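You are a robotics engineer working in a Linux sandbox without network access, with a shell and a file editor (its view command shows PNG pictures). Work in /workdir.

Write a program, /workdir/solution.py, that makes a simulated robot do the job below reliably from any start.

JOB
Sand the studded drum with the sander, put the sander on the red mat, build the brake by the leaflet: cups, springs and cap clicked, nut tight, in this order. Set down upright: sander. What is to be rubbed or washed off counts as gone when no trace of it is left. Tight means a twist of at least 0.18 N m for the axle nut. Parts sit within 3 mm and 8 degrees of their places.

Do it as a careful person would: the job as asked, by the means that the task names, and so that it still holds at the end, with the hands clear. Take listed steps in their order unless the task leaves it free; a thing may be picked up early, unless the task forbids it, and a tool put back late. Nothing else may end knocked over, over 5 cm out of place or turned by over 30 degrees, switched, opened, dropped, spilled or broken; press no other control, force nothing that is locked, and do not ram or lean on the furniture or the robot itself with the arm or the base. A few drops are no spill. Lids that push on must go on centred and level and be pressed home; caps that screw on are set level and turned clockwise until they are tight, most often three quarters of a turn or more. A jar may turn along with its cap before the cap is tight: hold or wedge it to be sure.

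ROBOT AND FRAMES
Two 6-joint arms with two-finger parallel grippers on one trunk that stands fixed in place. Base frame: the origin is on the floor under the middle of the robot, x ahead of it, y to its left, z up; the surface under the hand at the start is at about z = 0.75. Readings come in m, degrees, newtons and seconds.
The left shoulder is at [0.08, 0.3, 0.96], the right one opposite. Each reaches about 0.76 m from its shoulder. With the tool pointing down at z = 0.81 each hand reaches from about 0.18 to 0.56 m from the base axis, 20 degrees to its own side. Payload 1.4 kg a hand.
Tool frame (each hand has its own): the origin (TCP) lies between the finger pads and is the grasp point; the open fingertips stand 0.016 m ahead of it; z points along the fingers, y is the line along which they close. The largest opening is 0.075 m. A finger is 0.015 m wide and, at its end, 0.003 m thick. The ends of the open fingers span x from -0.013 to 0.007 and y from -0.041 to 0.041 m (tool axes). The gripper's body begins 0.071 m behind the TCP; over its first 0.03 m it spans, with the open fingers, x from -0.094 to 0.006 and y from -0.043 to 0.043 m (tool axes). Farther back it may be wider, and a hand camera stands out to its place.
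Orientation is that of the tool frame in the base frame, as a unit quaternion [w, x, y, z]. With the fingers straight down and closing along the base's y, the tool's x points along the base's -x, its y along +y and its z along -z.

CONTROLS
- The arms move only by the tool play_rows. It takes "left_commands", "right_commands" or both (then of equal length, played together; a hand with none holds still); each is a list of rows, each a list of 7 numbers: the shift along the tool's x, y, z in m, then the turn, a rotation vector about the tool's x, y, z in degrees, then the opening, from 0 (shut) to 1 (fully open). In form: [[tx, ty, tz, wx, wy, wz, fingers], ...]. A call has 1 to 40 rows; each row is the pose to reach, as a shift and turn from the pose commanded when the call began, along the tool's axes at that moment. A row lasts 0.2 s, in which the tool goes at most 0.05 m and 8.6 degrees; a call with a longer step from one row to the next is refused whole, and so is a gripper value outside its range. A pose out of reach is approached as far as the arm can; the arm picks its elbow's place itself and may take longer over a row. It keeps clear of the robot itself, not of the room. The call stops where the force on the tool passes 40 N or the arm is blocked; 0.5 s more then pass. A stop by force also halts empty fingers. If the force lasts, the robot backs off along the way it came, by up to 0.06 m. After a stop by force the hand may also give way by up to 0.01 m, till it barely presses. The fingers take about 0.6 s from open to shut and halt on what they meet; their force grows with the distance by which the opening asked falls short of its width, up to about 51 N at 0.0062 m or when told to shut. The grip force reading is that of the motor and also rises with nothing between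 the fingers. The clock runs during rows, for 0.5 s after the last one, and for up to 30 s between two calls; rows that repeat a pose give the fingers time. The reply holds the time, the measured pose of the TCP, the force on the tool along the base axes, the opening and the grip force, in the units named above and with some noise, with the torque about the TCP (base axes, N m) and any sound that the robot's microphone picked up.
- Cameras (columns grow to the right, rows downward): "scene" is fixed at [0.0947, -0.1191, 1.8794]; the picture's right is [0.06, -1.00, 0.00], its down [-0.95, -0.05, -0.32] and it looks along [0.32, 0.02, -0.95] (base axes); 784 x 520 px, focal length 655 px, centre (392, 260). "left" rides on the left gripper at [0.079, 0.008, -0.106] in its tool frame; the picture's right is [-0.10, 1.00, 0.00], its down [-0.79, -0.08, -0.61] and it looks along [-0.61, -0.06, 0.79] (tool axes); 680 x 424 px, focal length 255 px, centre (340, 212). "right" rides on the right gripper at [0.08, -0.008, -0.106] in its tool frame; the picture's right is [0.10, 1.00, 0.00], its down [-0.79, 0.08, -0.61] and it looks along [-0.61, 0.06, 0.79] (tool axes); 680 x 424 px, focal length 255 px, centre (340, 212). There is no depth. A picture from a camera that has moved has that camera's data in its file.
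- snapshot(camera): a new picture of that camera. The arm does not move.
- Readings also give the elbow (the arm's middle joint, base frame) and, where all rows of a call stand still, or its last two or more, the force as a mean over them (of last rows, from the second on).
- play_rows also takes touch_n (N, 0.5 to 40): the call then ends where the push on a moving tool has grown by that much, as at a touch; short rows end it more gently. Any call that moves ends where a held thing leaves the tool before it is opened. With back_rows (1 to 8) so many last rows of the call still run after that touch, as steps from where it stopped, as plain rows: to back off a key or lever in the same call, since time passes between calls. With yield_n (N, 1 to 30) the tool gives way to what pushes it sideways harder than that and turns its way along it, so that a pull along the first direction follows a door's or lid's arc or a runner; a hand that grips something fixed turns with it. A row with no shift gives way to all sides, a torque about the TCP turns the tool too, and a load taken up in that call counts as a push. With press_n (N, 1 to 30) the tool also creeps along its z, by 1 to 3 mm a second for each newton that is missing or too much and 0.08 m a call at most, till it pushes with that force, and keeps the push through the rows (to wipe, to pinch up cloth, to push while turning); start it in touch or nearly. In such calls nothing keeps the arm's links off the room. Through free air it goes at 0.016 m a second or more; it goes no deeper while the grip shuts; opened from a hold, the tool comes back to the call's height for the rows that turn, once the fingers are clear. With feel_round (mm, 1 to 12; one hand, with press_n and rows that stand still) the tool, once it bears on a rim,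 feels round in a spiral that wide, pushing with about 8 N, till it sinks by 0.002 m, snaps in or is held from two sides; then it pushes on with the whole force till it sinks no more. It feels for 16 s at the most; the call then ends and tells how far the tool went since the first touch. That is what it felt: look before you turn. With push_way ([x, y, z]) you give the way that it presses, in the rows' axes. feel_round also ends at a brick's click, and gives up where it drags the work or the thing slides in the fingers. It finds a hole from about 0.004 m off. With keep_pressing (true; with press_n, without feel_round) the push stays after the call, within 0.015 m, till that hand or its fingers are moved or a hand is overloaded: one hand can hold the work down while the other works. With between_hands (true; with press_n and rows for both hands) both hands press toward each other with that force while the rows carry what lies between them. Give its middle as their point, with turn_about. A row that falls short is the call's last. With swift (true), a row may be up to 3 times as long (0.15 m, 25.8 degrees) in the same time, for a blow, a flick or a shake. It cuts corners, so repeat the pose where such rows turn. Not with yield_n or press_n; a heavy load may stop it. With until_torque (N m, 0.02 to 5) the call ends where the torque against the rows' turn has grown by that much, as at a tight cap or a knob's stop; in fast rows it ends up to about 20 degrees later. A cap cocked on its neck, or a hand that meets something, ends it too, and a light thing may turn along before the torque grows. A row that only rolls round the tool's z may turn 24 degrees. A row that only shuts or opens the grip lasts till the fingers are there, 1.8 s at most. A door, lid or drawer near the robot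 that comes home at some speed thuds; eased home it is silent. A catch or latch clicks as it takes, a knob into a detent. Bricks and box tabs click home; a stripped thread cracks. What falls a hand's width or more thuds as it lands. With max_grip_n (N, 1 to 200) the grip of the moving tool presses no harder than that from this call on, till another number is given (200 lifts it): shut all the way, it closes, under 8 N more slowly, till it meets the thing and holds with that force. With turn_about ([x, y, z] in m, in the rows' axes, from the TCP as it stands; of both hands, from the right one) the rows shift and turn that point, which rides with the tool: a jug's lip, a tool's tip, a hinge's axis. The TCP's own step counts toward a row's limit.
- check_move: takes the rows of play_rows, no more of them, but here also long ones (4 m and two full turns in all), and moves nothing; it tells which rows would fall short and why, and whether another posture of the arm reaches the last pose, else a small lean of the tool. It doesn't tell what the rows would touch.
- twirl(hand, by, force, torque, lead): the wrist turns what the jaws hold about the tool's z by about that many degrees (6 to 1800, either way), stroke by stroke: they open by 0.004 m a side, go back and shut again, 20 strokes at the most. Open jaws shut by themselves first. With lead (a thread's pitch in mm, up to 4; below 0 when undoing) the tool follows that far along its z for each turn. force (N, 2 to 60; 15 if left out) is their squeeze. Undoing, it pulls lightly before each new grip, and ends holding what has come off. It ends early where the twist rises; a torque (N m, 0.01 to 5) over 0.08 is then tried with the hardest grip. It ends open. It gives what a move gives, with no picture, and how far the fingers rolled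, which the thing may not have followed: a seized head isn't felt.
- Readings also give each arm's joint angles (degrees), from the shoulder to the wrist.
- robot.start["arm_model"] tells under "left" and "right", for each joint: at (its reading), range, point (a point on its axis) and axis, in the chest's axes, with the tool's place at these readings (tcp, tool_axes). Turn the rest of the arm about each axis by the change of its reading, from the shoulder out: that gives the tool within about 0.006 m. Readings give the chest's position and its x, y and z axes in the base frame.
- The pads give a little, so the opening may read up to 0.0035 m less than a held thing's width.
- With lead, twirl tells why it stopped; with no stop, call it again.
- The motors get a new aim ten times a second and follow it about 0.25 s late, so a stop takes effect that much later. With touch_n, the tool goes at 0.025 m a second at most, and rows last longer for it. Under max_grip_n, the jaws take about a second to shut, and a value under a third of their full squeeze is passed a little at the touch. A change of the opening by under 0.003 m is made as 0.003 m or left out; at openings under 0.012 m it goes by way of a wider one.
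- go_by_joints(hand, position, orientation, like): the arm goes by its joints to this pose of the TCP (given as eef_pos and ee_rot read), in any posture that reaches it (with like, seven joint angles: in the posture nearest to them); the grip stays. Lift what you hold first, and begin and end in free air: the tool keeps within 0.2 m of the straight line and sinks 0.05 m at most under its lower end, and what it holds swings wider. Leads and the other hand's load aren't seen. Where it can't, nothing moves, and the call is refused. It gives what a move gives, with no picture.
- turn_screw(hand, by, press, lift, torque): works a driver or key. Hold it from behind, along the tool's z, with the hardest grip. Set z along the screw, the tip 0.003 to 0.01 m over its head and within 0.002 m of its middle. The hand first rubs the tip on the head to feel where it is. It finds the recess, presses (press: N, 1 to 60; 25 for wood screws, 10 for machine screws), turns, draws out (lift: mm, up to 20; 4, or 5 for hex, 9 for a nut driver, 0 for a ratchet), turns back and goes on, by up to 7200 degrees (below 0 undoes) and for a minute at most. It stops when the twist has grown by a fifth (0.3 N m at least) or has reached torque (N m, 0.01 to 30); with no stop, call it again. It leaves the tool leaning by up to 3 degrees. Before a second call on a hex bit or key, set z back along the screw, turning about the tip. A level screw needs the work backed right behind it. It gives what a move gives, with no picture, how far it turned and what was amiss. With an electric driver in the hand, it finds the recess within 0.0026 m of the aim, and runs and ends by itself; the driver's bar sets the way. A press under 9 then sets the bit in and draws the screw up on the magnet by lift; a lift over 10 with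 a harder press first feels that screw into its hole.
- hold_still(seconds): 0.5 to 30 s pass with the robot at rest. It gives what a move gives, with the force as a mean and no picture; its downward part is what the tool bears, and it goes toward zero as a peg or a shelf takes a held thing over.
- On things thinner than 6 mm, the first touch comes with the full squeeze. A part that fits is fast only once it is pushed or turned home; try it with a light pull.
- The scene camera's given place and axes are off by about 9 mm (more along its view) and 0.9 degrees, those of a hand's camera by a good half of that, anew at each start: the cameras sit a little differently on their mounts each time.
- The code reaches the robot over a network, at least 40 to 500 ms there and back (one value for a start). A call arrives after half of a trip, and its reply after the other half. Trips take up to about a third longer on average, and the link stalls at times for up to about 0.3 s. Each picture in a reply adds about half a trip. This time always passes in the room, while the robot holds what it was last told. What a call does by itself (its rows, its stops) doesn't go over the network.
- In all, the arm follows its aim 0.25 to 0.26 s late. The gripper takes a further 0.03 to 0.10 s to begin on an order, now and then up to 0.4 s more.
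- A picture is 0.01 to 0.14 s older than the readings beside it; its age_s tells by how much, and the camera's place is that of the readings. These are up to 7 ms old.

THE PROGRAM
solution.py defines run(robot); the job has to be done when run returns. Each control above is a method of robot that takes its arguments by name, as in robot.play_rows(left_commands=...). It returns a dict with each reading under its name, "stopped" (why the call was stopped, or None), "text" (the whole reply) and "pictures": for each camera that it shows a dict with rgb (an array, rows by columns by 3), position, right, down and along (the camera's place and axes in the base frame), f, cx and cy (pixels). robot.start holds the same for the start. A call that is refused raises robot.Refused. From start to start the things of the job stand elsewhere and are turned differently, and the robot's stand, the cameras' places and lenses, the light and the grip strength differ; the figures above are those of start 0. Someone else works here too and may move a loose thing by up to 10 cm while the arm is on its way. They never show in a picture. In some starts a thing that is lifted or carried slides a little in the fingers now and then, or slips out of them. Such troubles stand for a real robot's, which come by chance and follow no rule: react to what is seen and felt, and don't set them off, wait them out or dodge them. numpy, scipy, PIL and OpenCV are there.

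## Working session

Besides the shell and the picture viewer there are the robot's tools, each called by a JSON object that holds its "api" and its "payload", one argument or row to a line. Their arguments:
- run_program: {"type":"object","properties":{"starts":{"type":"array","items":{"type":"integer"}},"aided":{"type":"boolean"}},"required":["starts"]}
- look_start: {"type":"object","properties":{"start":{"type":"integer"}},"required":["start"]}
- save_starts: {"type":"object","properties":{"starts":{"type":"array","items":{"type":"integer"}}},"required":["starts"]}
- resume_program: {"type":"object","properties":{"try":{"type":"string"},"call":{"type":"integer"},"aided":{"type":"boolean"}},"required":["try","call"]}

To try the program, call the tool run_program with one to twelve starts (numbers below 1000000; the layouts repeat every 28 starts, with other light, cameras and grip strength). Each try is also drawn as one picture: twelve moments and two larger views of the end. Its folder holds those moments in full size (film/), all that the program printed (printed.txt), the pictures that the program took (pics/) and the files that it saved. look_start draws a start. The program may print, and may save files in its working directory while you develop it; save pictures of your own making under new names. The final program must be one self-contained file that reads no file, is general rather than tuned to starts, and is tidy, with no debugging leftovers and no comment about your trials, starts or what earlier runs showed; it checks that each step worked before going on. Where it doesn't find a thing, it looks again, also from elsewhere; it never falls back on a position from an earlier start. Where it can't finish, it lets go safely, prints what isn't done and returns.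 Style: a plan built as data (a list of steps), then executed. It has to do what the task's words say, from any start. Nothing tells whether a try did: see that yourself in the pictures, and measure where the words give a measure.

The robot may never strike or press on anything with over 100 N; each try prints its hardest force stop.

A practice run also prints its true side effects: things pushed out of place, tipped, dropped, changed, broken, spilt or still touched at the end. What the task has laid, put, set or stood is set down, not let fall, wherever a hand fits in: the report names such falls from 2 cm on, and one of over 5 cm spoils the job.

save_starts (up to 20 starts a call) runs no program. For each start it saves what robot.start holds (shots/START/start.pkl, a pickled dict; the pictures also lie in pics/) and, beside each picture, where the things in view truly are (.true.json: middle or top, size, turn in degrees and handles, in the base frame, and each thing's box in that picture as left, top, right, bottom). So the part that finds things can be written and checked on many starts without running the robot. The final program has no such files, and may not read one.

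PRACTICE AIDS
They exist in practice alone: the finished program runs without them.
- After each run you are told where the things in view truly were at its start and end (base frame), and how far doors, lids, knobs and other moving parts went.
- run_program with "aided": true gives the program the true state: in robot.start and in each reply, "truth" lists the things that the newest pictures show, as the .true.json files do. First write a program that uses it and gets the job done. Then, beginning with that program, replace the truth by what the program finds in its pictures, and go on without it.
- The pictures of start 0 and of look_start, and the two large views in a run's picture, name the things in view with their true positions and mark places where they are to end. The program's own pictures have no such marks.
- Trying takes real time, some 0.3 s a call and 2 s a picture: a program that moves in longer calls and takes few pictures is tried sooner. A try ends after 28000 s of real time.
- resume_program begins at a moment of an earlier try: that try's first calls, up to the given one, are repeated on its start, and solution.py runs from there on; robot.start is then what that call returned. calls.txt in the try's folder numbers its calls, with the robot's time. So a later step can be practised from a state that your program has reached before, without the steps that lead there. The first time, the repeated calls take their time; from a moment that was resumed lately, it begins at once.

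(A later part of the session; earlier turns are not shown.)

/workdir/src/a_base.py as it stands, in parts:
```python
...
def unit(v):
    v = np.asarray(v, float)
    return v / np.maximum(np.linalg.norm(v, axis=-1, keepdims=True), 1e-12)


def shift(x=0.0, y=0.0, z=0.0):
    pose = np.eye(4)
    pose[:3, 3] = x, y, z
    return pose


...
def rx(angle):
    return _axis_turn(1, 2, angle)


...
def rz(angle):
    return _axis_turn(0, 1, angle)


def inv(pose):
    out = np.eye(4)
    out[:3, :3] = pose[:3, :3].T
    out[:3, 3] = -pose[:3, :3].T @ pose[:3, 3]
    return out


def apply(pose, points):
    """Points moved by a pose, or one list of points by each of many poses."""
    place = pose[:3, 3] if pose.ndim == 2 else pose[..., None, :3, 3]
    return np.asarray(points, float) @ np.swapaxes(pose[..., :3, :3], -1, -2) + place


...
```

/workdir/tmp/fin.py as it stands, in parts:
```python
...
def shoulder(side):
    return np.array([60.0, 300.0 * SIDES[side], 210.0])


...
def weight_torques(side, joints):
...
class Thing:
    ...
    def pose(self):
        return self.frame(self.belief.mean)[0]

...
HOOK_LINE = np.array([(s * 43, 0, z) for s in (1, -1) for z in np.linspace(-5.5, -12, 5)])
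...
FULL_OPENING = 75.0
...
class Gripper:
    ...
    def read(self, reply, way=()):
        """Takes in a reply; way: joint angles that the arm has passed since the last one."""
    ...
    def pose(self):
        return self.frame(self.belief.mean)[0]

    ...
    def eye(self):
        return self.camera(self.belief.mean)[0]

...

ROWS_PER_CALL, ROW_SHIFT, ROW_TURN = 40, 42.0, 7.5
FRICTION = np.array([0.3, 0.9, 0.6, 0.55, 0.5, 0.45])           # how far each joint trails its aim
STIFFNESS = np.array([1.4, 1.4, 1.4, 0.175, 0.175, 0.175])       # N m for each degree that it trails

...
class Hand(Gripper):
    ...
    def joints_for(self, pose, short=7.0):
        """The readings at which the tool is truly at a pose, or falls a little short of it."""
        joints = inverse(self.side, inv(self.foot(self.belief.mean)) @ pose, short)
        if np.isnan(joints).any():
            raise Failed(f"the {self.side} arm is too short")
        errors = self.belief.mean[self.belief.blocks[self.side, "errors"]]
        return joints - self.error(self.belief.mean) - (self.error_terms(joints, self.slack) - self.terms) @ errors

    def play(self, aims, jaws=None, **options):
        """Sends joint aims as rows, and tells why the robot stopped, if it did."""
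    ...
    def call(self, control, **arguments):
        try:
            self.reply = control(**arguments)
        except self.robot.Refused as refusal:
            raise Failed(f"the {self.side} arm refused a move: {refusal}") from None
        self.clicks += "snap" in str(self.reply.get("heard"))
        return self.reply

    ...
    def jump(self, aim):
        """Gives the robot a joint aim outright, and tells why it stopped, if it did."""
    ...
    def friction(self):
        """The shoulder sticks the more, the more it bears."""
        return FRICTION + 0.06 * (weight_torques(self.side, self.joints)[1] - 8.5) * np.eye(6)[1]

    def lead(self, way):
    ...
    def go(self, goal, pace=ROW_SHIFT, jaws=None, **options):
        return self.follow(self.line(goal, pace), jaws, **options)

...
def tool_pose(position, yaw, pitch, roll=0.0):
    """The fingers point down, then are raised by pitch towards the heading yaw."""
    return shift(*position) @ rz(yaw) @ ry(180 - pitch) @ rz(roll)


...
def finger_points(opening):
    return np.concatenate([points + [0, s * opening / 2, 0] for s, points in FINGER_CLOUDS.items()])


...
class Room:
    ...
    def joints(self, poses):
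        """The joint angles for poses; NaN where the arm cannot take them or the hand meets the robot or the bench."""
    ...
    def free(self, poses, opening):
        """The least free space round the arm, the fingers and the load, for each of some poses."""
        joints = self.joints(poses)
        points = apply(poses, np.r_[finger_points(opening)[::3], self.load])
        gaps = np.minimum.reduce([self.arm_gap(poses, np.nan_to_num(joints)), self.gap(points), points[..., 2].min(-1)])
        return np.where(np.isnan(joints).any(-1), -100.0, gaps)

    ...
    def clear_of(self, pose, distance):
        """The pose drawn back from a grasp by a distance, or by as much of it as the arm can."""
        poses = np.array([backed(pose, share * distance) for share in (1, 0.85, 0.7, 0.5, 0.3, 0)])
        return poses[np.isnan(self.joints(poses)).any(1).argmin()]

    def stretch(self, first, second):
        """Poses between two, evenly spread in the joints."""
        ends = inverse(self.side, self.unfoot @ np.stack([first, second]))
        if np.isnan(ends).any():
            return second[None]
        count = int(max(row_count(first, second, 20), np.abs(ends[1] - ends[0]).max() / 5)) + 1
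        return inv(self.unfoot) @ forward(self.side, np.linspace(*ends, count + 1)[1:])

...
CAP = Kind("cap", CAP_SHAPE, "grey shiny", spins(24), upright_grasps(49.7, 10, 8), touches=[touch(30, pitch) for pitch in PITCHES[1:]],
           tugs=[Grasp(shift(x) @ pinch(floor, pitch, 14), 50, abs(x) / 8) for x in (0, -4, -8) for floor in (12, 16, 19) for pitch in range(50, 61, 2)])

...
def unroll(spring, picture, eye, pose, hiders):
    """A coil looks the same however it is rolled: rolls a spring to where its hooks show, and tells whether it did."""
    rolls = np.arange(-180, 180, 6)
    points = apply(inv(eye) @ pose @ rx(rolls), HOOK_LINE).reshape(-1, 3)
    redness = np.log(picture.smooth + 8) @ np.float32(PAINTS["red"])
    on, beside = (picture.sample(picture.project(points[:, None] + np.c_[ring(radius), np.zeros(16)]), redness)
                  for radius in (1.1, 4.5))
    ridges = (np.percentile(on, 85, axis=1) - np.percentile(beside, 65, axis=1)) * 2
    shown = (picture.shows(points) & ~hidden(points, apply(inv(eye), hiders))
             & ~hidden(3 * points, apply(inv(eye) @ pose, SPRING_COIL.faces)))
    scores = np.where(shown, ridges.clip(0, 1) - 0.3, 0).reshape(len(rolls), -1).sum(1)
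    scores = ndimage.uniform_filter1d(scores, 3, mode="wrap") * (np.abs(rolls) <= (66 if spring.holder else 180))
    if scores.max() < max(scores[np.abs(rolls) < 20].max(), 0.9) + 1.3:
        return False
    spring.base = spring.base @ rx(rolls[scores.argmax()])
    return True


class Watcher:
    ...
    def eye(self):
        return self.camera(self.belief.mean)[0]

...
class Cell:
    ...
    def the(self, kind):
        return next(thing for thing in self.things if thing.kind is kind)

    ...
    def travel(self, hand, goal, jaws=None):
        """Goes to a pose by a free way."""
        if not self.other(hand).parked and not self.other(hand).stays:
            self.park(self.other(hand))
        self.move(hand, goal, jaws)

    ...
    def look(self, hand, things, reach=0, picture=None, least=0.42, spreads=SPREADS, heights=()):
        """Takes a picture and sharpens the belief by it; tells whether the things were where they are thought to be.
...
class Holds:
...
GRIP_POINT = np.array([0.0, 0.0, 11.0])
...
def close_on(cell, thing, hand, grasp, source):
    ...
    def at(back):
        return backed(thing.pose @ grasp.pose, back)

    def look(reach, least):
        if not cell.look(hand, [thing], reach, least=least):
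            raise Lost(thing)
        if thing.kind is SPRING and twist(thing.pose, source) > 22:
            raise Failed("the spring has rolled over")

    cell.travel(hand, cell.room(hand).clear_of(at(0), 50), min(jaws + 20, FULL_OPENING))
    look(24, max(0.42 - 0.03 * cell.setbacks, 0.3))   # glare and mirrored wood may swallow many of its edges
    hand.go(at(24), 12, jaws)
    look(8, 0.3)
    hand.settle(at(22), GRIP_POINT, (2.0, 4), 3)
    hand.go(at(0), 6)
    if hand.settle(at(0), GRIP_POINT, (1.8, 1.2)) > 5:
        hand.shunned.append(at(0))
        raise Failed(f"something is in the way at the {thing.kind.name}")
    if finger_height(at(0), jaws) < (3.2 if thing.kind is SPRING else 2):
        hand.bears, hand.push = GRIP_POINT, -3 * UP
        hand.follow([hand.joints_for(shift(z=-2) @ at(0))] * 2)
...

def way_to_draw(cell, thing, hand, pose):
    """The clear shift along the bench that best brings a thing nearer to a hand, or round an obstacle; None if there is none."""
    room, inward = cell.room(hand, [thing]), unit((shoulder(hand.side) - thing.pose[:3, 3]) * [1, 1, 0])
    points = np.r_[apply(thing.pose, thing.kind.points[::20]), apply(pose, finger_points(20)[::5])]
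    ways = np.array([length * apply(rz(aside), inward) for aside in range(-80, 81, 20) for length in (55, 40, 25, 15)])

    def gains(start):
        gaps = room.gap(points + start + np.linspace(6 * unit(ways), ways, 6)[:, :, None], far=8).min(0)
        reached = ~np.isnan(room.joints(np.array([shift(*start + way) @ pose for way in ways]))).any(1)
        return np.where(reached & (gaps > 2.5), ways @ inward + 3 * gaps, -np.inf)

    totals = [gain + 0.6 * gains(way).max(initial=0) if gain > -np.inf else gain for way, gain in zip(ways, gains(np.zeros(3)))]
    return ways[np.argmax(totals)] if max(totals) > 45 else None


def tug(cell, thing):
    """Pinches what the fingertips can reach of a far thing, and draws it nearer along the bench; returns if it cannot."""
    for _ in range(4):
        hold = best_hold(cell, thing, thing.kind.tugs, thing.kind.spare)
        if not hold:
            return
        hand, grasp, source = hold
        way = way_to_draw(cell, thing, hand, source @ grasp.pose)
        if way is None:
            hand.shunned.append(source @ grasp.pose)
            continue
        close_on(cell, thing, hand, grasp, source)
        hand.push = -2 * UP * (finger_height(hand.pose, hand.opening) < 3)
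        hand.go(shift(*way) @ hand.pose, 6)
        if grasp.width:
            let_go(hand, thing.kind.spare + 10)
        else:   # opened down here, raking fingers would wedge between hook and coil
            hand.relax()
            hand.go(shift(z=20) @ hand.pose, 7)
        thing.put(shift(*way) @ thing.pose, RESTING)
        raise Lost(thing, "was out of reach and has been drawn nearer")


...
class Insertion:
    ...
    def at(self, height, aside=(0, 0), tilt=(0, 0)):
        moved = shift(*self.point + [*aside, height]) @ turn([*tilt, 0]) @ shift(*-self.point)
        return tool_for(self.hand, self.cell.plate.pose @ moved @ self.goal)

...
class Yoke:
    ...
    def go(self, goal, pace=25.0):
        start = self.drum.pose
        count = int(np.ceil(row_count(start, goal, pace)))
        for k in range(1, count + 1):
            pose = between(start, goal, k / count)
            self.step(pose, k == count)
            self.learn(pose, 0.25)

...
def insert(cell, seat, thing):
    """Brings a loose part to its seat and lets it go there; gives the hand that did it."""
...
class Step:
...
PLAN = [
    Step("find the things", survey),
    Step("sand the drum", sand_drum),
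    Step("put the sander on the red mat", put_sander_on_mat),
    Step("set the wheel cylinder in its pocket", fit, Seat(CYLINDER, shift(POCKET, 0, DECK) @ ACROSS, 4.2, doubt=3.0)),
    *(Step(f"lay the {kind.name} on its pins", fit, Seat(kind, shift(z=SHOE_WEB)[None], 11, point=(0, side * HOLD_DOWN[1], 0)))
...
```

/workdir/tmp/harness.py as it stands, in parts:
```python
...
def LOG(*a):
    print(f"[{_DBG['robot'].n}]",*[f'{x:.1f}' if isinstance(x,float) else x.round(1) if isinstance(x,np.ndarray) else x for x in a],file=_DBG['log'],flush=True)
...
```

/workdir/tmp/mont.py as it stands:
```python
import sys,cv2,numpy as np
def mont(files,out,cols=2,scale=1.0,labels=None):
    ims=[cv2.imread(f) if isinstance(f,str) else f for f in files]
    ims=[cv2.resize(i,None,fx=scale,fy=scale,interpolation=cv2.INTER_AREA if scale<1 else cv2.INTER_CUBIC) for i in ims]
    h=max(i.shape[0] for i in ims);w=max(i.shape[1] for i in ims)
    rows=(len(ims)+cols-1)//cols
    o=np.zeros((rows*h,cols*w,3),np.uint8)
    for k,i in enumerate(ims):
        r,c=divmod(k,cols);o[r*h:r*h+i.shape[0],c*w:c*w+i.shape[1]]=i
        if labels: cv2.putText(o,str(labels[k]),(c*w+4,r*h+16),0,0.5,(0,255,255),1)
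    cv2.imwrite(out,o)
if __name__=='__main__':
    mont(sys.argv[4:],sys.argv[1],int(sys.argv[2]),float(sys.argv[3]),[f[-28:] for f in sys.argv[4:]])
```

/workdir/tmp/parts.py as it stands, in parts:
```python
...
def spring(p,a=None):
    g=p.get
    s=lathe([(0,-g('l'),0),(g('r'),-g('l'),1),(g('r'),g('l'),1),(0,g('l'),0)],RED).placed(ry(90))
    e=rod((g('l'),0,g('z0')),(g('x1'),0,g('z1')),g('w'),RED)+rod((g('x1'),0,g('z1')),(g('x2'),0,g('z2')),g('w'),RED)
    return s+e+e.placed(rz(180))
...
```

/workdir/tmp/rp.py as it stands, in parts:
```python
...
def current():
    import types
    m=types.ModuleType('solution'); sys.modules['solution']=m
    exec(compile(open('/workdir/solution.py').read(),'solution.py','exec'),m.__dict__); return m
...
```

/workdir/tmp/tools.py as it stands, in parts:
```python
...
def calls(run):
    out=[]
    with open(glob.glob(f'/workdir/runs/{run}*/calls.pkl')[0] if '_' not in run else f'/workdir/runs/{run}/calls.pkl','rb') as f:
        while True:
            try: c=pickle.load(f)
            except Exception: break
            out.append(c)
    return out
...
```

```bash
cd /workdir; cat > tmp/t103.py <<'EOF'
import sys; sys.path.insert(0,'/workdir/tmp')
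import os,re,glob; os.chdir('/workdir')
from tools import *
import rp
S=rp.current()
rows=[]
for run in sorted(glob.glob('runs/083_*')+glob.glob('runs/078_*')):
    run=run[5:]; n=0; last={}
    looks={}
    for l in open(f'runs/{run}/log.txt'):
        m=re.match(r'\[(\d+)\] look (\w) (.*?):([\d.]+)/.* s([\d.]+)',l)
        if m: looks.setdefault(int(m[1]),(m[3],float(m[4]),float(m[5])))
    for name,kw,r in calls(run):
        if name in('view','overlay','start'): continue
        n+=1
        if name=='snapshot':
            s=kw['camera']
            if s in last and last[s][2]<50 and n in looks: rows.append((last[s][2],last[s][1],r['pictures'][s]['age_s'],*looks[n],run,n))
        elif 'left_joint angles' in r:
            for s in('left','right'): last[s]=np.delete(r[s+'_joint angles'],2)
for r in sorted(rows): print(*r)
EOF
OMP_NUM_THREADS=1 timeout 550 python tmp/t103.py | head -90
```

```text
22.6 83.2 0.137 cap 0.0 0.3 083_start122 1217
22.9 83.4 0.03 cap 0.26 10.3 083_start144 1102
24.7 58.8 0.018 drum 0.05 6.6 078_start116 853
25.0 83.6 0.033 cap 0.32 10.2 083_start144 1186
25.4 82.8 0.042 cap 0.38 2.0 083_start144 1216
25.6 58.6 0.128 drum 0.1 3.2 083_start122 861
26.0 81.7 0.035 spring 0.77 2.1 083_start139 458
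26.1 79.3 0.126 cap 0.67 14.4 083_start122 1155
26.4 81.5 0.122 cap 0.06 4.7 083_start122 1237
26.8 78.5 0.027 cap 0.7 5.0 083_start144 1100
27.1 59.5 0.026 drum 0.16 3.9 078_start123 835
27.2 57.8 0.026 drum 0.66 4.1 083_start144 820
27.5 81.6 0.021 cap 0.36 3.3 083_start144 1132
27.8 81.4 0.043 cap 0.44 1.8 083_start144 1172
28.1 78.1 0.032 cap 0.73 1.1 083_start144 1214
28.1 81.7 0.041 cap 0.33 8.6 083_start144 1198
28.6 77.9 0.026 wheel cylinder 0.73 2.7 083_start133 168
28.9 79.0 0.033 cap 0.72 1.6 083_start144 1170
29.0 80.3 0.038 cap 0.25 10.3 083_start144 1114
29.2 81.0 0.019 cap 0.37 2.2 078_start116 1127
29.4 80.6 0.021 cap 0.43 2.0 083_start144 1158
29.7 77.3 0.027 cap 0.73 4.1 083_start144 1112
30.5 70.5 0.123 wheel cylinder 0.64 1.7 083_start138 205
30.7 73.3 0.041 plate 0.67 4.3 083_start144 198
30.8 78.6 0.045 cap 0.71 3.8 083_start144 1130
31.3 76.1 0.027 plate 0.17 6.3 083_start144 201
31.6 71.7 0.128 spring 0.8 2.5 083_start138 525
31.7 73.2 0.016 plate 0.67 3.9 078_start116 172
32.0 68.5 0.127 spring 0.77 1.8 083_start138 523
32.1 76.5 0.041 cap 0.2 7.2 083_start144 1146
32.1 79.2 0.052 cap 0.48 4.8 083_start144 1088
32.4 76.0 0.041 cap 0.74 1.4 083_start144 1196
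32.4 76.0 0.044 cap 0.73 1.7 083_start144 1156
32.8 78.8 0.027 wheel cylinder 0.68 2.6 078_start120 155
33.2 76.5 0.026 cap 0.68 1.5 078_start116 1125
33.8 71.3 0.098 wheel cylinder 0.59 1.7 083_start138 207
34.1 75.0 0.046 cap 0.73 1.8 083_start144 1086
34.3 77.3 0.039 spring 0.73 2.4 083_start139 619
34.4 58.5 0.071 drum 0.66 2.0 078_start115 269
34.5 57.1 0.05 drum 0.7 1.9 078_start112 141
35.0 76.4 0.03 wheel cylinder 0.6 1.6 083_start133 164
35.2 69.0 0.019 plate 0.55 7.3 078_start118 423
35.8 63.8 0.014 plate 0.0 0.4 083_start147 591
36.0 66.1 0.033 plate 0.63 1.8 083_start134 34
36.2 69.8 0.033 spring 0.74 1.6 078_start114 439
36.5 60.9 0.022 plate 0.55 2.1 083_start133 328
36.7 75.5 0.03 cap 0.66 2.7 083_start144 1223
36.7 76.6 0.029 spring 0.74 1.9 083_start139 570
37.0 69.6 0.032 plate 0.68 4.6 083_start144 210
37.1 53.6 0.027 drum 0.61 3.3 078_start116 841
37.2 68.3 0.098 wheel cylinder 0.67 2.6 083_start138 212
37.5 71.5 0.033 plate 0.68 3.5 083_start139 182
37.6 56.9 0.1 drum 0.65 1.9 083_start138 131
37.9 66.9 0.022 cup 0.81 1.3 078_start121 254
38.0 56.7 0.05 plate 0.67 1.3 083_start134 36
38.0 60.1 0.031 plate 0.56 2.4 078_start116 349
38.0 72.0 0.034 plate 0.63 3.4 078_start116 177
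38.1 78.4 0.127 wheel cylinder 0.75 1.6 083_start138 164
38.3 56.4 0.134 drum 0.65 1.6 083_start122 136
38.4 48.3 0.038 drum 0.65 3.8 083_start144 652
38.7 53.7 0.017 drum 0.69 1.8 078_start123 819
38.7 54.6 0.071 drum 0.63 2.0 078_start117 968
38.7 70.4 0.073 spring 0.81 2.6 078_start117 415
38.8 69.2 0.082 spring 0.79 1.7 078_start117 420
39.0 57.8 0.046 plate 0.55 3.1 083_start135 384
39.0 60.1 0.114 plate 0.65 2.0 083_start138 449
39.0 74.9 0.02 spring 0.75 2.6 083_start139 385
39.2 56.3 0.035 drum 0.61 2.2 078_start124 128
39.3 54.3 0.037 drum 0.66 1.5 078_start112 131
39.4 59.6 0.034 plate 0.62 1.9 083_start139 294
39.5 68.0 0.034 cup 0.79 2.0 078_start121 261
39.7 76.6 0.027 wheel cylinder 0.64 1.8 078_start120 147
40.1 53.0 0.035 drum 0.68 1.8 083_start144 808
40.1 58.9 0.045 plate 0.57 3.7 083_start144 354
40.1 67.4 0.045 spring 0.74 2.8 083_start126 468
40.1 70.3 0.029 wheel cylinder 0.61 0.9 083_start133 162
40.2 58.8 0.049 plate 0.64 1.9 078_start118 281
40.6 65.2 0.093 spring 0.77 0.9 078_start115 474
40.8 70.8 0.029 plate 0.68 5.3 083_start139 186
41.0 51.2 0.12 drum 0.68 2.5 083_start122 845
41.1 54.4 0.036 drum 0.71 1.3 078_start112 139
41.1 55.1 0.036 drum 0.64 1.5 078_start119 89
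41.2 55.3 0.029 plate 0.56 1.0 083_start147 439
41.4 66.3 0.098 spring 0.8 1.2 078_start117 413
41.5 59.4 0.034 plate 0.56 2.5 078_start116 284
41.5 59.9 0.052 plate 0.61 2.4 083_start139 35
41.6 54.5 0.022 drum 0.65 2.5 078_start116 128
41.7 56.4 0.034 plate 0.54 2.5 083_start135 273
41.7 68.8 0.016 cup 0.81 4.1 078_start121 256
41.7 74.0 0.042 spring 0.75 1.7 083_start139 542Exception ignored on flushing sys.stdout:
BrokenPipeError: [Errno 32] Broken pipe
```

```bash
cd /workdir; cat tmp/b; cat tmp/run17.py; grep -n "^def shift" -A12 src/a_base.py
```

```text
#!/bin/bash
# tmp/b upto [run n]...
cd /workdir; U=$1; shift; R=""; while [ -n "$2" ]; do R="$R('$1',$2),"; shift; shift; done; echo "UPTO=$U; RESUME=[$R]" > tmp/par.py; tmp/build.sh tmp/run17.py tmp/par.py; python tmp/final.py tmp/fin.py; python tmp/lint.py tmp/fin.py
def check_found(cell,T):
    o=[]
    for th in cell.things:
        c=[(np.linalg.norm(apply(th.pose,K.middle)-apply(q,K.middle)),min(np.linalg.norm(pose_step(inv(th.pose@u)@q)[3:]) for u in K.turns)) for K,q in map(truth_pose,T) if K is th.kind]
        if c: d,a=min(c); o.append(f'{d:.0f}' if d<12 and a<15 else f'{th.kind.name}!{d:.0f}/{a:.0f}')
    W=truth_pose(next(t for t in T if t['name']=='axle washer'))[1]@rz(90)@shift(180,35,-12)
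    LOG('CHECK',pose_step(inv(W)@cell.plate.pose)[[0,1,5]],*o)
def run(robot):
    import glob
    robot=start_dev(robot); T=list(robot.truth or []); V0=View.__init__
    def wrapped(f):
        def g(s): p=f(s); T.extend(robot.truth or []); return p
        return g
    Hand.snapshot=wrapped(Hand.snapshot); Watcher.snapshot=wrapped(Watcher.snapshot)
    def vi(s,p,eye,hiders,doubt=.5): V0(s,p,eye,hiders,doubt); robot.note('view',dict(eye=eye,hiders=hiders.astype(np.float32),doubt=doubt))
    View.__init__=vi
    if robot.start['clock']>0:
        def gap(c):
            r=max((h.reply for h in c.hands),key=lambda r:r['clock']); return sum(np.abs(np.subtract(r[k],robot.start[k])).sum() for k in ('left_eef_pos','right_eef_pos'))+abs(r['clock']-robot.start['clock'])/300
        cell,n=min(((load_state(robot,glob.glob(f'/workdir/runs/{a}*/state_{n}.pkl')[0]),n) for a,n in RESUME),key=lambda c:gap(c[0])); _DBG['n']=n; LOG('resumed',n,f'{gap(cell):.3f}')
    else: cell=Cell(robot); cell.step=0
    try:
        for k in range(cell.step,UPTO+1 if UPTO>=0 else cell.step-UPTO):
            LOG('STEP',k,PLAN[k].words,'t',cell.hands[0].reply['clock'] if hasattr(cell.hands[0],'reply') else 0,'cpu',_time.process_time())
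            carry_out(cell,PLAN[k]); cell.step=k+1; save_state(cell,f'before {k+1}')
            if k==0 and T: check_found(cell,T)
        cell.park_all(); LOG('END ok')
    except Failed as e: LOG('END failed',k,e)
    except Exception: LOG('END crash',_tb.format_exc()[-900:])
26:def shift(x=0.0, y=0.0, z=0.0):
27-    pose = np.eye(4)
28-    pose[:3, 3] = x, y, z
29-    return pose
30-
31-
32-def turn(rotvec):
33-    pose = np.eye(4)
34-    pose[:3, :3] = Rotation.from_rotvec(rotvec, degrees=True).as_matrix()
35-    return pose
36-
37-
38-def _axis_turn(i, j, angle):
```

```bash
cd /workdir; tmp/e <<'EOF'
sub('h_room','''    def stretch(self, first, second):''','''    def steady(self, pose, opening):
        """The pose drawn towards the shoulder till the arm is out of its last stretch, where it trembles."""
        inward = unit((shoulder(self.side) - pose[:3, 3]) * [1, 1, 0])
        poses = np.array([shift(*distance * inward) @ pose for distance in range(0, 31, 3)])
        fits = self.joints(poses)[:, 2] > TREMBLING + 5
        return pose if fits[0] else poses[(fits & (self.free(poses, opening) > 3)).argmax()]

    def stretch(self, first, second):''')
sub('g_hand','''        """The shoulder sticks the more, the more it bears."""
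        return FRICTION + 0.06 * (weight_torques(self.side, self.joints)[1] - 8.5) * np.eye(6)[1]
''','''        """The shoulder sticks the more, the more it bears; joints that tremble hardly stick."""
        friction = FRICTION + 0.06 * (weight_torques(self.side, self.joints)[1] - 8.5) * np.eye(6)[1]
        friction[1:4] *= np.clip(1 + (self.joints[2] - TREMBLING) / 6, 0.2, 1)
        return friction
''')
sub('g_hand','''ROWS_PER_CALL, ROW_SHIFT, ROW_TURN = 40, 42.0, 7.5
''','''ROWS_PER_CALL, ROW_SHIFT, ROW_TURN = 40, 42.0, 7.5
TREMBLING = 33.0   # with the elbow straighter than this, the arm trembles
''')
sub('l_moves','''    cell.travel(hand, cell.room(hand).clear_of(at(0), 50), min(jaws + 20, FULL_OPENING))
    look(24, max(0.42 - 0.03 * cell.setbacks, 0.3))   # glare and mirrored wood may swallow many of its edges
    hand.go(at(24), 12, jaws)
''','''    room, wide = cell.room(hand), min(jaws + 20, FULL_OPENING)
    cell.travel(hand, room.clear_of(room.steady(at(50), wide) @ inv(at(50)) @ at(0), 50), wide)
    look(24, max(0.42 - 0.03 * cell.setbacks, 0.3))   # glare and mirrored wood may swallow many of its edges
    hand.go(room.steady(at(24), jaws), 12, jaws)
''')
cut('l_moves','def way_to_draw(','    def gains(start):','''def way_to_draw(cell, thing, hand, pose, raked):
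    """The clear shift along the bench that best brings a thing nearer to a hand, or round an obstacle; None if there is none."""
    room, inward = cell.room(hand, [thing]), unit((shoulder(hand.side) - thing.pose[:3, 3]) * [1, 1, 0])
    points = np.r_[apply(thing.pose, thing.kind.points[::20]), apply(pose, finger_points(20)[::5])]
    ways = np.array([length * apply(rz(aside), inward) for aside in range(-80, 81, 20) for length in (55, 40, 25, 15)])
    if raked:   # the fingers have to go backwards, and the rest of it swings round
        points = points[np.linalg.norm(points - apply(pose, GRIP_POINT), axis=1) < 25]
        ways = ways[unit(ways) @ unit(pose[:3, 2] * [1, 1, 0]) < -0.85]

''')
sub('l_moves','''    return ways[np.argmax(totals)] if max(totals) > 45 else None''','''    return ways[np.argmax(totals)] if max(totals, default=0) > 45 else None''')
sub('l_moves','''        way = way_to_draw(cell, thing, hand, source @ grasp.pose)
        if way is None:
            hand.shunned.append(source @ grasp.pose)
            continue
''','''        way = way_to_draw(cell, thing, hand, source @ grasp.pose, not grasp.width)
        hand.shunned.append(source @ grasp.pose)
        if way is None:
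            continue
''')
sub('j_cell','''    points = apply(inv(eye) @ pose @ rx(rolls), HOOK_LINE).reshape(-1, 3)
''','''    hooks = apply(pose @ rx(rolls), HOOK_LINE)
    points = apply(inv(eye), hooks.reshape(-1, 3))
    possible = (hooks[..., 2].min(1) > -4) & (np.abs(rolls) <= (66 if spring.holder else 180))
''')
sub('j_cell','''mode="wrap") * (np.abs(rolls) <= (66 if spring.holder else 180))''','''mode="wrap") * possible''')
sub('i_kinds','''for x in (0, -4, -8) for floor in (12, 16, 19) for pitch in range(50, 61, 2)])''','''for x in (0, -4, -8, -11) for floor in (12, 16, 19, 21) for pitch in range(50, 63, 2)])''')
EOF
grep -n "^def unit" -A4 src/a_base.py; tmp/b -1 083_start122 1153 083_start139 373 083_start147 275 083_start135 1025
```

```text
21:def unit(v):
22-    v = np.asarray(v, float)
23-    return v / np.maximum(np.linalg.norm(v, axis=-1, keepdims=True), 1e-12)
24-
25-
!! ATTR belief sum 391
```

{"api": "resume_program", "payload": {
  "try": "083_start122",
  "call": 1153,
  "aided": true
}}

```text
start 122: the program ran to its end; ended at 2641 s after 227 calls; force stops 0; side effects: none; picture: runs/084_start122/film.png
truly, at the start (base frame, m): sander middle [0.375, -0.229, 0.768], turned -90.0 degrees; studded drum middle [0.531, -0.201, 0.798], turned 92.0 degrees; red mat top [0.31, -0.27, 0.755], turned -90.0 degrees; wheel cylinder middle [0.637, 0.17, 0.763], turned -38.0 degrees; relined shoe middle [0.46, 0.442, 0.764], turned 104.0 degrees; wheel bearing middle [0.288, 0.468, 0.756], turned -126.0 degrees; relined shoe middle [0.332, 0.164, 0.764], turned 49.0 degrees; wheel bearing middle [0.287, -0.043, 0.756], turned 63.0 degrees; spacer tube middle [0.368, 0.263, 0.772], turned -107.0 degrees; axle washer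 middle [0.315, 0.035, 0.763], turned -90.0 degrees; hold-down cup middle [0.379, 0.309, 0.756], turned 110.0 degrees; hold-down cup middle [0.296, 0.309, 0.756], turned -95.0 degrees; return spring middle [0.484, 0.254, 0.754], turned 122.0 degrees; return spring middle [0.601, 0.361, 0.754], turned 169.0 degrees; axle nut middle [0.38, -0.063, 0.756], turned 116.0 degrees; dust cap middle [0.769, 0.292, 0.765], turned -95.0 degrees
truly, at the end (base frame, m): sander middle [0.306, -0.273, 0.773], turned -61.0 degrees; studded drum middle [0.495, 0.07, 0.841], turned 142.0 degrees; red mat top [0.31, -0.27, 0.755], turned -90.0 degrees; wheel bearing middle [0.495, 0.07, 0.883], turned 142.0 degrees; axle washer middle [0.496, 0.07, 0.89], turned -83.0 degrees; axle nut middle [0.495, 0.07, 0.898], turned 91.0 degrees; dust cap middle [0.769, 0.292, 0.765], turned -95.0 degrees; cork-lined disc middle [0.405, -0.59, 0.819], turned 0.0 degrees; cork-lined disc middle [0.405, -0.56, 0.819], turned 0.0 degrees; cork-lined disc middle [0.405, -0.62, 0.819], turned 0.0 degrees; cork-lined disc middle [0.405, -0.53, 0.819], turned 0.0 degrees; steel disc middle [0.405, -0.65, 0.818], turned 90.0 degrees; cork-lined disc middle [0.405, -0.5, 0.819], turned 0.0 degrees; steel disc middle [0.405, -0.68, 0.818], turned 90.0 degrees; steel disc middle [0.405, -0.71, 0.818], turned 90.0 degrees; steel disc middle [0.405, -0.74, 0.818], turned -90.0 degrees
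click the cap on: the cap was out of reach and has been drawn nearer
click the cap on: the cap was out of reach and has been drawn nearer
click the cap on: the cap was out of reach and has been drawn nearer
click the cap on: the cap was out of reach and has been drawn nearer
click the cap on: the cap was out of reach and has been drawn nearer
click the cap on: something is in the way at the cap
click the cap on: the cap is out of reach
click the cap on: the left hand was held up on its way
click the cap on: something is in the way at the cap
click the cap on: the cap is out of reach
click the cap on: the left hand was held up on its way
click the cap on: the cap was out of reach and has been drawn nearer
click the cap on: something is in the way at the cap
click the cap on: the cap is out of reach
```

{"api": "resume_program", "payload": {
  "try": "083_start139",
  "call": 373,
  "aided": true
}}

```text
start 139: the program ran to its end; ended at 1007 s after 140 calls; force stops 0; side effects: none; picture: runs/085_start139/film.png
truly, at the start (base frame, m): sander middle [0.392, -0.074, 0.768], turned 44.0 degrees; studded drum middle [0.579, -0.204, 0.798], turned -42.0 degrees; red mat top [0.41, -0.22, 0.755], turned -90.0 degrees; wheel cylinder middle [0.405, 0.217, 0.763], turned 103.0 degrees; relined shoe middle [0.468, 0.487, 0.764], turned 94.0 degrees; wheel bearing middle [0.356, 0.509, 0.756], turned 106.0 degrees; relined shoe middle [0.484, 0.395, 0.764], turned -92.0 degrees; wheel bearing middle [0.437, 0.009, 0.756], turned 73.0 degrees; spacer tube middle [0.634, -0.003, 0.772], turned 22.0 degrees; axle washer middle [0.415, 0.085, 0.763], turned -90.0 degrees; hold-down cup middle [0.445, 0.307, 0.756], turned -9.0 degrees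; hold-down cup middle [0.407, 0.293, 0.756], turned 12.0 degrees; return spring middle [0.497, 0.23, 0.754], turned -106.0 degrees; return spring middle [0.705, 0.288, 0.754], turned 70.0 degrees; axle nut middle [0.368, 0.041, 0.756], turned 58.0 degrees; dust cap middle [0.616, 0.403, 0.765], turned 104.0 degrees
truly, at the end (base frame, m): sander middle [0.407, -0.222, 0.773], turned 103.0 degrees; studded drum middle [0.546, -0.109, 0.798], turned -38.0 degrees; red mat top [0.41, -0.22, 0.755], turned -90.0 degrees; wheel cylinder middle [0.651, 0.12, 0.809], turned 90.0 degrees; relined shoe middle [0.594, 0.16, 0.809], turned 90.0 degrees; wheel bearing middle [0.356, 0.509, 0.756], turned 106.0 degrees; relined shoe middle [0.595, 0.081, 0.809], turned -90.0 degrees; wheel bearing middle [0.439, 0.007, 0.756], turned 74.0 degrees; spacer tube middle [0.634, -0.003, 0.772], turned 22.0 degrees; axle washer middle [0.415, 0.085, 0.763], turned -90.0 degrees; hold-down cup middle [0.595, 0.176, 0.817], turned -25.0 degrees; hold-down cup middle [0.595, 0.064, 0.817], turned -16.0 degrees; return spring middle [0.632, 0.12, 0.812], turned 90.0 degrees; return spring middle [0.558, 0.12, 0.812], turned 90.0 degrees; axle nut middle [0.368, 0.041, 0.756], turned 58.0 degrees; dust cap middle [0.616, 0.403, 0.765], turned 104.0 degrees
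click the near spring in: the spring is out of reach
click the near spring in: the spring was out of reach and has been drawn nearer
click the near spring in: the spring was out of reach and has been drawn nearer
click the near spring in: the spring was out of reach and has been drawn nearer
click the near spring in: the spring was out of reach and has been drawn nearer
```

{"api": "resume_program", "payload": {
  "try": "083_start147",
  "call": 275,
  "aided": true
}}

```text
start 147: the program ran to its end; ended at 763 s after 62 calls; force stops 0; side effects: none; picture: runs/086_start147/film.png
truly, at the start (base frame, m): sander middle [0.37, -0.052, 0.768], turned -5.0 degrees; studded drum middle [0.547, -0.283, 0.798], turned -92.0 degrees; red mat top [0.36, -0.27, 0.755], turned -90.0 degrees; wheel cylinder middle [0.516, 0.245, 0.763], turned 56.0 degrees; relined shoe middle [0.45, 0.443, 0.764], turned 104.0 degrees; wheel bearing middle [0.601, 0.178, 0.756], turned 94.0 degrees; relined shoe middle [0.415, 0.173, 0.764], turned 165.0 degrees; wheel bearing middle [0.323, 0.175, 0.756], turned 84.0 degrees; spacer tube middle [0.652, -0.104, 0.772], turned 76.0 degrees; axle washer middle [0.365, 0.035, 0.763], turned -90.0 degrees; hold-down cup middle [0.354, 0.423, 0.756], turned -5.0 degrees; hold-down cup middle [0.321, 0.264, 0.756], turned 78.0 degrees; return spring middle [0.585, 0.27, 0.762], turned -90.0 degrees; return spring middle [0.645, 0.27, 0.762], turned -90.0 degrees; axle nut middle [0.525, -0.121, 0.756], turned 42.0 degrees; dust cap middle [0.713, 0.447, 0.765], turned 67.0 degrees
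truly, at the end (base frame, m): sander middle [0.356, -0.271, 0.773], turned -92.0 degrees; studded drum middle [0.534, -0.291, 0.798], turned -102.0 degrees; red mat top [0.36, -0.27, 0.755], turned -90.0 degrees; wheel cylinder middle [0.601, 0.07, 0.809], turned 90.0 degrees; relined shoe middle [0.544, 0.109, 0.809], turned 90.0 degrees; wheel bearing middle [0.601, 0.178, 0.756], turned 94.0 degrees; relined shoe middle [0.545, 0.031, 0.809], turned -90.0 degrees; wheel bearing middle [0.323, 0.175, 0.756], turned 84.0 degrees; spacer tube middle [0.652, -0.104, 0.772], turned 76.0 degrees; axle washer middle [0.365, 0.035, 0.763], turned -90.0 degrees; hold-down cup middle [0.354, 0.423, 0.756], turned -5.0 degrees; hold-down cup middle [0.545, 0.014, 0.817], turned 67.0 degrees; return spring middle [0.585, 0.27, 0.762], turned -90.0 degrees; return spring middle [0.645, 0.27, 0.762], turned -90.0 degrees; axle nut middle [0.525, -0.121, 0.756], turned 42.0 degrees; dust cap middle [0.713, 0.447, 0.765], turned 67.0 degrees
```

```bash
cd /workdir; tmp/lg 084_122 0 1400 "" 200 | grep -v "look . drum\|moved r\|look s" | head -70; echo; tmp/lg 086_147 0 1400 "sink|level|sits|FAILED|END|HEARD" 170; echo; tmp/lg 085_139 0 1400 "tug|took|again|choose|FAILED|END" 150
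```

```text
[0] resumed 1153 0.002
[0] STEP 17 click the cap on t 2225.2 cpu 2.1
[0] choose 3.4 left 122.0
[1] moved l 18 0.9 6.9
[2] look l cap:0.69/167 f0.81 s1.8 
[4] look l cap:0.59/154 f0.81 s2.2 
[15] took cap left off [-19.6 2.2 -3.6 -0.4 -2.4 0.6] opening 0.0 [4.9 -0.1 -2 ]
[15] tug [-55 0.8 0 ] 50
[18] FAILED click the cap on the cap was out of reach and has been drawn nearer fit:3135 insert:3080 fetch:1883 tug:1784
[22] moved l 9 0.6 6.4
[24] moved l 12 0.6 6.5
[26] moved l 23 1.0 7.5
[27] again 0 cap False 1.78 [771.7 290.8 14.8]
[27] choose 6.2 left 122.0
[28] moved l 29 1.5 20.1
[29] look l cap:0.71/168 f0.81 s2.6 
[31] look l cap:0.63/154 f0.81 s2.9 
[39] took cap left off [22.2 -2.4 5.2 0.6 3.3 -0.9] opening 0.0 [-4 -0.8 -0.2]
[39] tug [-55 0.7 0 ] 50
[42] FAILED click the cap on the cap was out of reach and has been drawn nearer fit:3135 insert:3080 fetch:1883 tug:1784
[46] moved l 9 0.7 12.9
[48] moved l 12 1.0 9.5
[50] moved l 23 1.2 8.0
[51] again 0 cap False 1.78 [771.1 290.3 14.8]
[51] choose 8.1 left 122.0
[52] moved l 29 1.9 11.4
[53] look l cap:0.72/167 f0.81 s1.4 
[55] look l cap:0.64/158 f0.81 s2.7 
[62] took cap left off [-5.3 0.2 -0.7 -0 -0.5 0.1] opening 0.0 [3.5 -0.3 -1.7]
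[62] tug [-55 0.8 0 ] 50
[65] FAILED click the cap on the cap was out of reach and has been drawn nearer fit:3135 insert:3080 fetch:1883 tug:1784
[69] moved l 9 0.9 4.0
[71] moved l 12 0.6 7.2
[73] moved l 23 0.8 6.9
[74] again 0 cap False 1.77 [770.9 291.2 14.8]
[74] choose 9.9 left 122.0
[75] moved l 29 2.1 16.9
[76] look l cap:0.72/168 f0.81 s1.4 
[78] look l cap:0.61/154 f0.81 s2.3 
[89] took cap left off [0.2 0.8 -0.1 -0.3 -0.1 0.1] opening 0.0 [2.3 0 -1 ]
[89] tug [-55 0.7 0 ] 50
[92] FAILED click the cap on the cap was out of reach and has been drawn nearer fit:3135 insert:3080 fetch:1883 tug:1784
[96] moved l 9 0.8 5.8
[98] moved l 12 0.6 3.6
[100] moved l 23 0.6 5.2
[101] again 0 cap False 1.77 [769.3 291.4 14.8]
[101] choose 11.6 left 122.0
[102] moved l 29 3.2 19.7
[103] look l cap:0.69/168 f0.81 s5.1 BAD
[103] look l cap:0.69/167 f0.81 s4.9 
[105] look l cap:0.61/154 f0.81 s7.4 BAD
[105] look l cap:0.62/154 f0.81 s6.3 
[113] took cap left off [-4.9 0.4 -1.7 -0.1 -0.6 0.2] opening 0.0 [2 0.5 -0.6]
[113] tug [-55 0.7 0 ] 50
[116] FAILED click the cap on the cap was out of reach and has been drawn nearer fit:3135 insert:3080 fetch:1883 tug:1784
[120] moved l 9 0.4 4.3
[122] moved l 12 0.3 0.9
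[124] moved l 23 0.1 1.3
[125] again 0 cap False 1.78 [770.5 290.9 14.8]
[125] choose 13.8 left 122.0
[126] moved l 29 1.6 10.9
[127] look l cap:0.69/167 f0.81 s1.3 
[129] look l cap:0.52/148 f0.81 s2.7 
[139] FAILED click the cap on something is in the way at the cap fit:3135 insert:3080 fetch:1883 tug:1774 close_on:1721
[142] choose inf left 130.0
[142] FAILED click the cap on the cap is out of reach fit:3135 insert:3080 fetch:1884
[145] moved l 12 4.2 24.2
[145] FAILED click the cap on the left hand was held up on its way find_again:2892 views_of:2851 travel:1443 move:1456
[149] moved l 2 0.3 2.0
[151] moved l 12 0.5 1.8

[22] sink [-3.9 0.7] 3.0 [-2.1 2.6 7.8] [0.7 -0.5 0.2] [0.6 0.1 5.8] T[542,18,76]/78/1 
[23] sink [-3.9 0.7] 3.0 [-2.2 3.1 7.1] [0.6 -0.6 0.2] [-0.1 -1.2 6.9] T[542,18,76]/78/1 
[23] level 72.0 []
[30] sink [0 0.] 3.0 [0.8 1.4 7.6] [0.2 -0.2 -0.1] [-0.5 -0.5 4.7] T[546,16,76]/78/0 
[31] sink [0 0.] 3.0 [0.9 1.8 7.2] [0.6 -0.5 0.4] [-2.5 -1.5 5.7] T[546,16,76]/78/0 
[31] level 72.2 [72.]
[34] sink [0 -1.] 3.0 [3.1 0.6 6.6] [0.4 -0.7 -0.2] [-0.1 -0.6 6.2] T[548,15,76]/78/1 
[34] level 72.2 [72 72.2]
[40] sink [0 0.5] 3.0 [1.6 1.9 7.2] [0.5 -0.5 0.3] [-2.6 -1.2 5.6] T[546,16,76]/78/2 
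[40] level 71.9 [72 72.2 72.2]
[46] sink [-0.5 -1 ] 3.0 [0.6 -1.3 0.5] [-0.1 -0.1 -0.3] [0.4 0.3 3.7] T[545,14,68]/78/1 
[50] sits [-0.3 0.1 0.5] 0.2 T[545,14,68]/68/0
[58] HEARD snap
[62] END ok

[0] choose inf left 122.7
[0] choose inf left 122.7
[0] FAILED click the near spring in the spring is out of reach fit:3135 insert:3080 fetch:1884
[8] again 0 spring False 1.95 [706.1 292.7 3.9]
[8] choose 2.3 left 58.0
[16] took spring left off [-0.3 -0.2 -0.1 0.2 0.2 -0 ] opening 0.0 [-2.8 0.5 5.5]
[16] tug [-55 0.7 0 ] 0
[19] FAILED click the near spring in the spring was out of reach and has been drawn nearer fit:3135 insert:3080 fetch:1877 tug:1784
[28] again 0 spring False 2.12 [699.4 291.5 4 ]
[28] choose 2.5 left 75.1
[28] choose 3.2 left 62.7
[35] took spring left off [0.1 -0.9 -0.9 0.1 0.2 0.3] opening 0.0 [-1.1 0.6 7.7]
[35] tug [-37.3 14.3 0 ] 0
[38] FAILED click the near spring in the spring was out of reach and has been drawn nearer fit:3135 insert:3080 fetch:1877 tug:1784
[47] again 0 spring False 2.17 [691.2 292 4.1]
[47] choose 2.6 left 87.1
[47] choose 3.2 left 80.5
[54] took spring left off [0.7 -1.9 -1.5 0.5 0.4 -0.3] opening 1.0 [-0.6 -0.2 4.7]
[54] tug [-31.1 -25.2 0 ] 27.5
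[57] FAILED click the near spring in the spring was out of reach and has been drawn nearer fit:3135 insert:3080 fetch:1877 tug:1784
[65] again 0 spring False 2.07 [673 270.3 7.3]
[65] choose 2.6 left 56.7
[73] took spring left off [-0.6 0.4 -0.9 -0.2 -0.2 0.2] opening 1.4 [-3.2 -0.5 5.4]
[73] tug [-54.9 3 0 ] 23.0
[76] FAILED click the near spring in the spring was out of reach and has been drawn nearer fit:3135 insert:3080 fetch:1877 tug:1784
[84] again 0 spring False 2.07 [625.1 271.1 7.4]
[93] took spring left off [-0 -0.2 -0.4 0.1 -0.1 -0.6] opening 8.4 [0.2 -0.4 6.8]
[113] took spring right off [0.5 -0.5 0.5 0.2 0.1 -0.1] opening 8.4 [-0.5 -1.8 1.2]
[140] END ok
```

```bash
cd /workdir; cat > tmp/exp1.py <<'EOF'
def experiment(cell):
    h=cell.hands[0]; cap=cell.the(CAP)
    def watch(tag,n=4):
        zs=[]
        for k in range(n):
            h.read(h.call(h.robot.hold_still,seconds=0.5+0.07*k)); zs.append(h.pose[2,3])
        LOG('watch',tag,h.joints,np.array(zs))
    def pose(r,z,pitch=58): return tool_pose([60+r,300,z],0,pitch)
    cell.travel(h,pose(660,90),75)
    watch('start')
    for r in (675,683,688,692,695):
        try:
            h.go(pose(r,80),6); watch(f'rows {r}')
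        except Failed as e: LOG('fail',r,e); break
    for r in (675,683,688,692,695):
        try:
            LOG(h.jump(h.joints_for(pose(r,80)))); watch(f'jump {r}')
            h.play([h.aim],40 if h.jaws>60 else 75); watch(f'  jaws {r}')
        except Failed as e: LOG('fail',r,e); break
    h.go(pose(640,120),12)
PLAN[17]=Step('exp',experiment)
EOF
cp tmp/run17.py tmp/run17.bak; cat tmp/exp1.py >> tmp/run17.py; tmp/b -1 083_start122 1153 >/dev/null; cp tmp/run17.bak tmp/run17.py
```

```text
(no output)
```

{"api": "resume_program", "payload": {
  "try": "083_start122",
  "call": 1153,
  "aided": true
}}

```text
start 122: the program ran to its end; ended at 2353 s after 82 calls; force stops 0; side effects: none; picture: runs/087_start122/film.png
truly, at the start (base frame, m): sander middle [0.375, -0.229, 0.768], turned -90.0 degrees; studded drum middle [0.531, -0.201, 0.798], turned 92.0 degrees; red mat top [0.31, -0.27, 0.755], turned -90.0 degrees; wheel cylinder middle [0.637, 0.17, 0.763], turned -38.0 degrees; relined shoe middle [0.46, 0.442, 0.764], turned 104.0 degrees; wheel bearing middle [0.288, 0.468, 0.756], turned -126.0 degrees; relined shoe middle [0.332, 0.164, 0.764], turned 49.0 degrees; wheel bearing middle [0.287, -0.043, 0.756], turned 63.0 degrees; spacer tube middle [0.368, 0.263, 0.772], turned -107.0 degrees; axle washer middle [0.315, 0.035, 0.763], turned -90.0 degrees; hold-down cup middle [0.379, 0.309, 0.756], turned 110.0 degrees; hold-down cup middle [0.296, 0.309, 0.756], turned -95.0 degrees; return spring middle [0.484, 0.254, 0.754], turned 122.0 degrees; return spring middle [0.601, 0.361, 0.754], turned 169.0 degrees; axle nut middle [0.38, -0.063, 0.756], turned 116.0 degrees; dust cap middle [0.769, 0.292,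 0.765], turned -95.0 degrees
truly, at the end (base frame, m): sander middle [0.306, -0.273, 0.773], turned -61.0 degrees; studded drum middle [0.495, 0.07, 0.841], turned 142.0 degrees; red mat top [0.31, -0.27, 0.755], turned -90.0 degrees; wheel bearing middle [0.495, 0.07, 0.883], turned 142.0 degrees; axle washer middle [0.496, 0.07, 0.89], turned -83.0 degrees; axle nut middle [0.495, 0.07, 0.898], turned 91.0 degrees; dust cap middle [0.769, 0.292, 0.765], turned -95.0 degrees; cork-lined disc middle [0.405, -0.59, 0.819], turned 0.0 degrees; cork-lined disc middle [0.405, -0.56, 0.819], turned 0.0 degrees; cork-lined disc middle [0.405, -0.62, 0.819], turned 0.0 degrees; cork-lined disc middle [0.405, -0.53, 0.819], turned 0.0 degrees; steel disc middle [0.405, -0.65, 0.818], turned 90.0 degrees; cork-lined disc middle [0.405, -0.5, 0.819], turned 0.0 degrees; steel disc middle [0.405, -0.68, 0.818], turned 90.0 degrees; steel disc middle [0.405, -0.71, 0.818], turned 90.0 degrees; steel disc middle [0.405, -0.74, 0.818], turned -90.0 degrees
```

```bash
cd /workdir; cat $(ls -d runs/* | tail -1)/log.txt | cut -c1-170
```

```text
[0] resumed 1153 0.003
[0] STEP 17 exp t 2225.2 cpu 0.6
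[1] moved l 17 0.7 2.3
[5] watch start [-0.5 62.9 58.1  5.1 89.2 -2. ] [92.2 92.3 92.3 92.3]
[10] watch rows 675 [-0.6 68.9 48.7  8.7 89.3 -2. ] [80.5 80.5 80.5 80.5]
[15] watch rows 683 [-0.5 72.5 41.2 12.4 89.2 -2.1] [82.8 82.7 82.5 82.4]
[20] watch rows 688 [-0.5 75.5 36.2 14.9 89.1 -2.1] [76.1 76.  75.9 75.7]
[25] watch rows 692 [-0.5 77.9 31.1 17.8 89.2 -2.1] [76.7 76.4 76.2 76. ]
[30] watch rows 695 [-0.6 84.6 20.7 23.3 89.1 -2.2] [54.3 57.4 56.7 56.7]
[31] None
[35] watch jump 675 [-0.5 66.9 50.9  7.7 89.2 -2.1] [101.   87.6  87.8  91.4]
[40] watch   jaws 675 [-0.5 66.9 50.9  7.5 89.2 -2.1] [91.5 91.6 91.6 91.7]
[41] None
[45] watch jump 683 [-0.4 71.4 42.7 11.3 89.2 -2.2] [88.9 88.7 88.6 88.4]
[50] watch   jaws 683 [-0.5 71.2 43.1 11.2 89.2 -2.1] [87.5 87.4 87.3 87.4]
[51] None
[55] watch jump 688 [-0.4 73.5 38.  13.8 89.1 -2.2] [90.3 90.2 90.  90.2]
[60] watch   jaws 688 [-0.4 73.6 38.  13.8 89.1 -2.2] [89.4 89.3 89.2 89. ]
[61] None
[65] watch jump 692 [-0.4 77.  32.1 17.4 89.1 -2.1] [81.5 81.4 81.2 81. ]
[70] watch   jaws 692 [-0.4 77.5 31.2 17.9 89.1 -2.1] [80.8 80.6 80.9 80.3]
[71] None
[75] watch jump 695 [-0.4 79.7 27.8 19.6 89.1 -2.2] [74.4 74.9 74.2 74.2]
[80] watch   jaws 695 [-0.4 81.5 25.5 21.1 89.1 -2.2] [64.6 65.  65.  65. ]
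[81] saved before 18 1234
[82] moved l 27 3.2 9.7
[82] END ok
```

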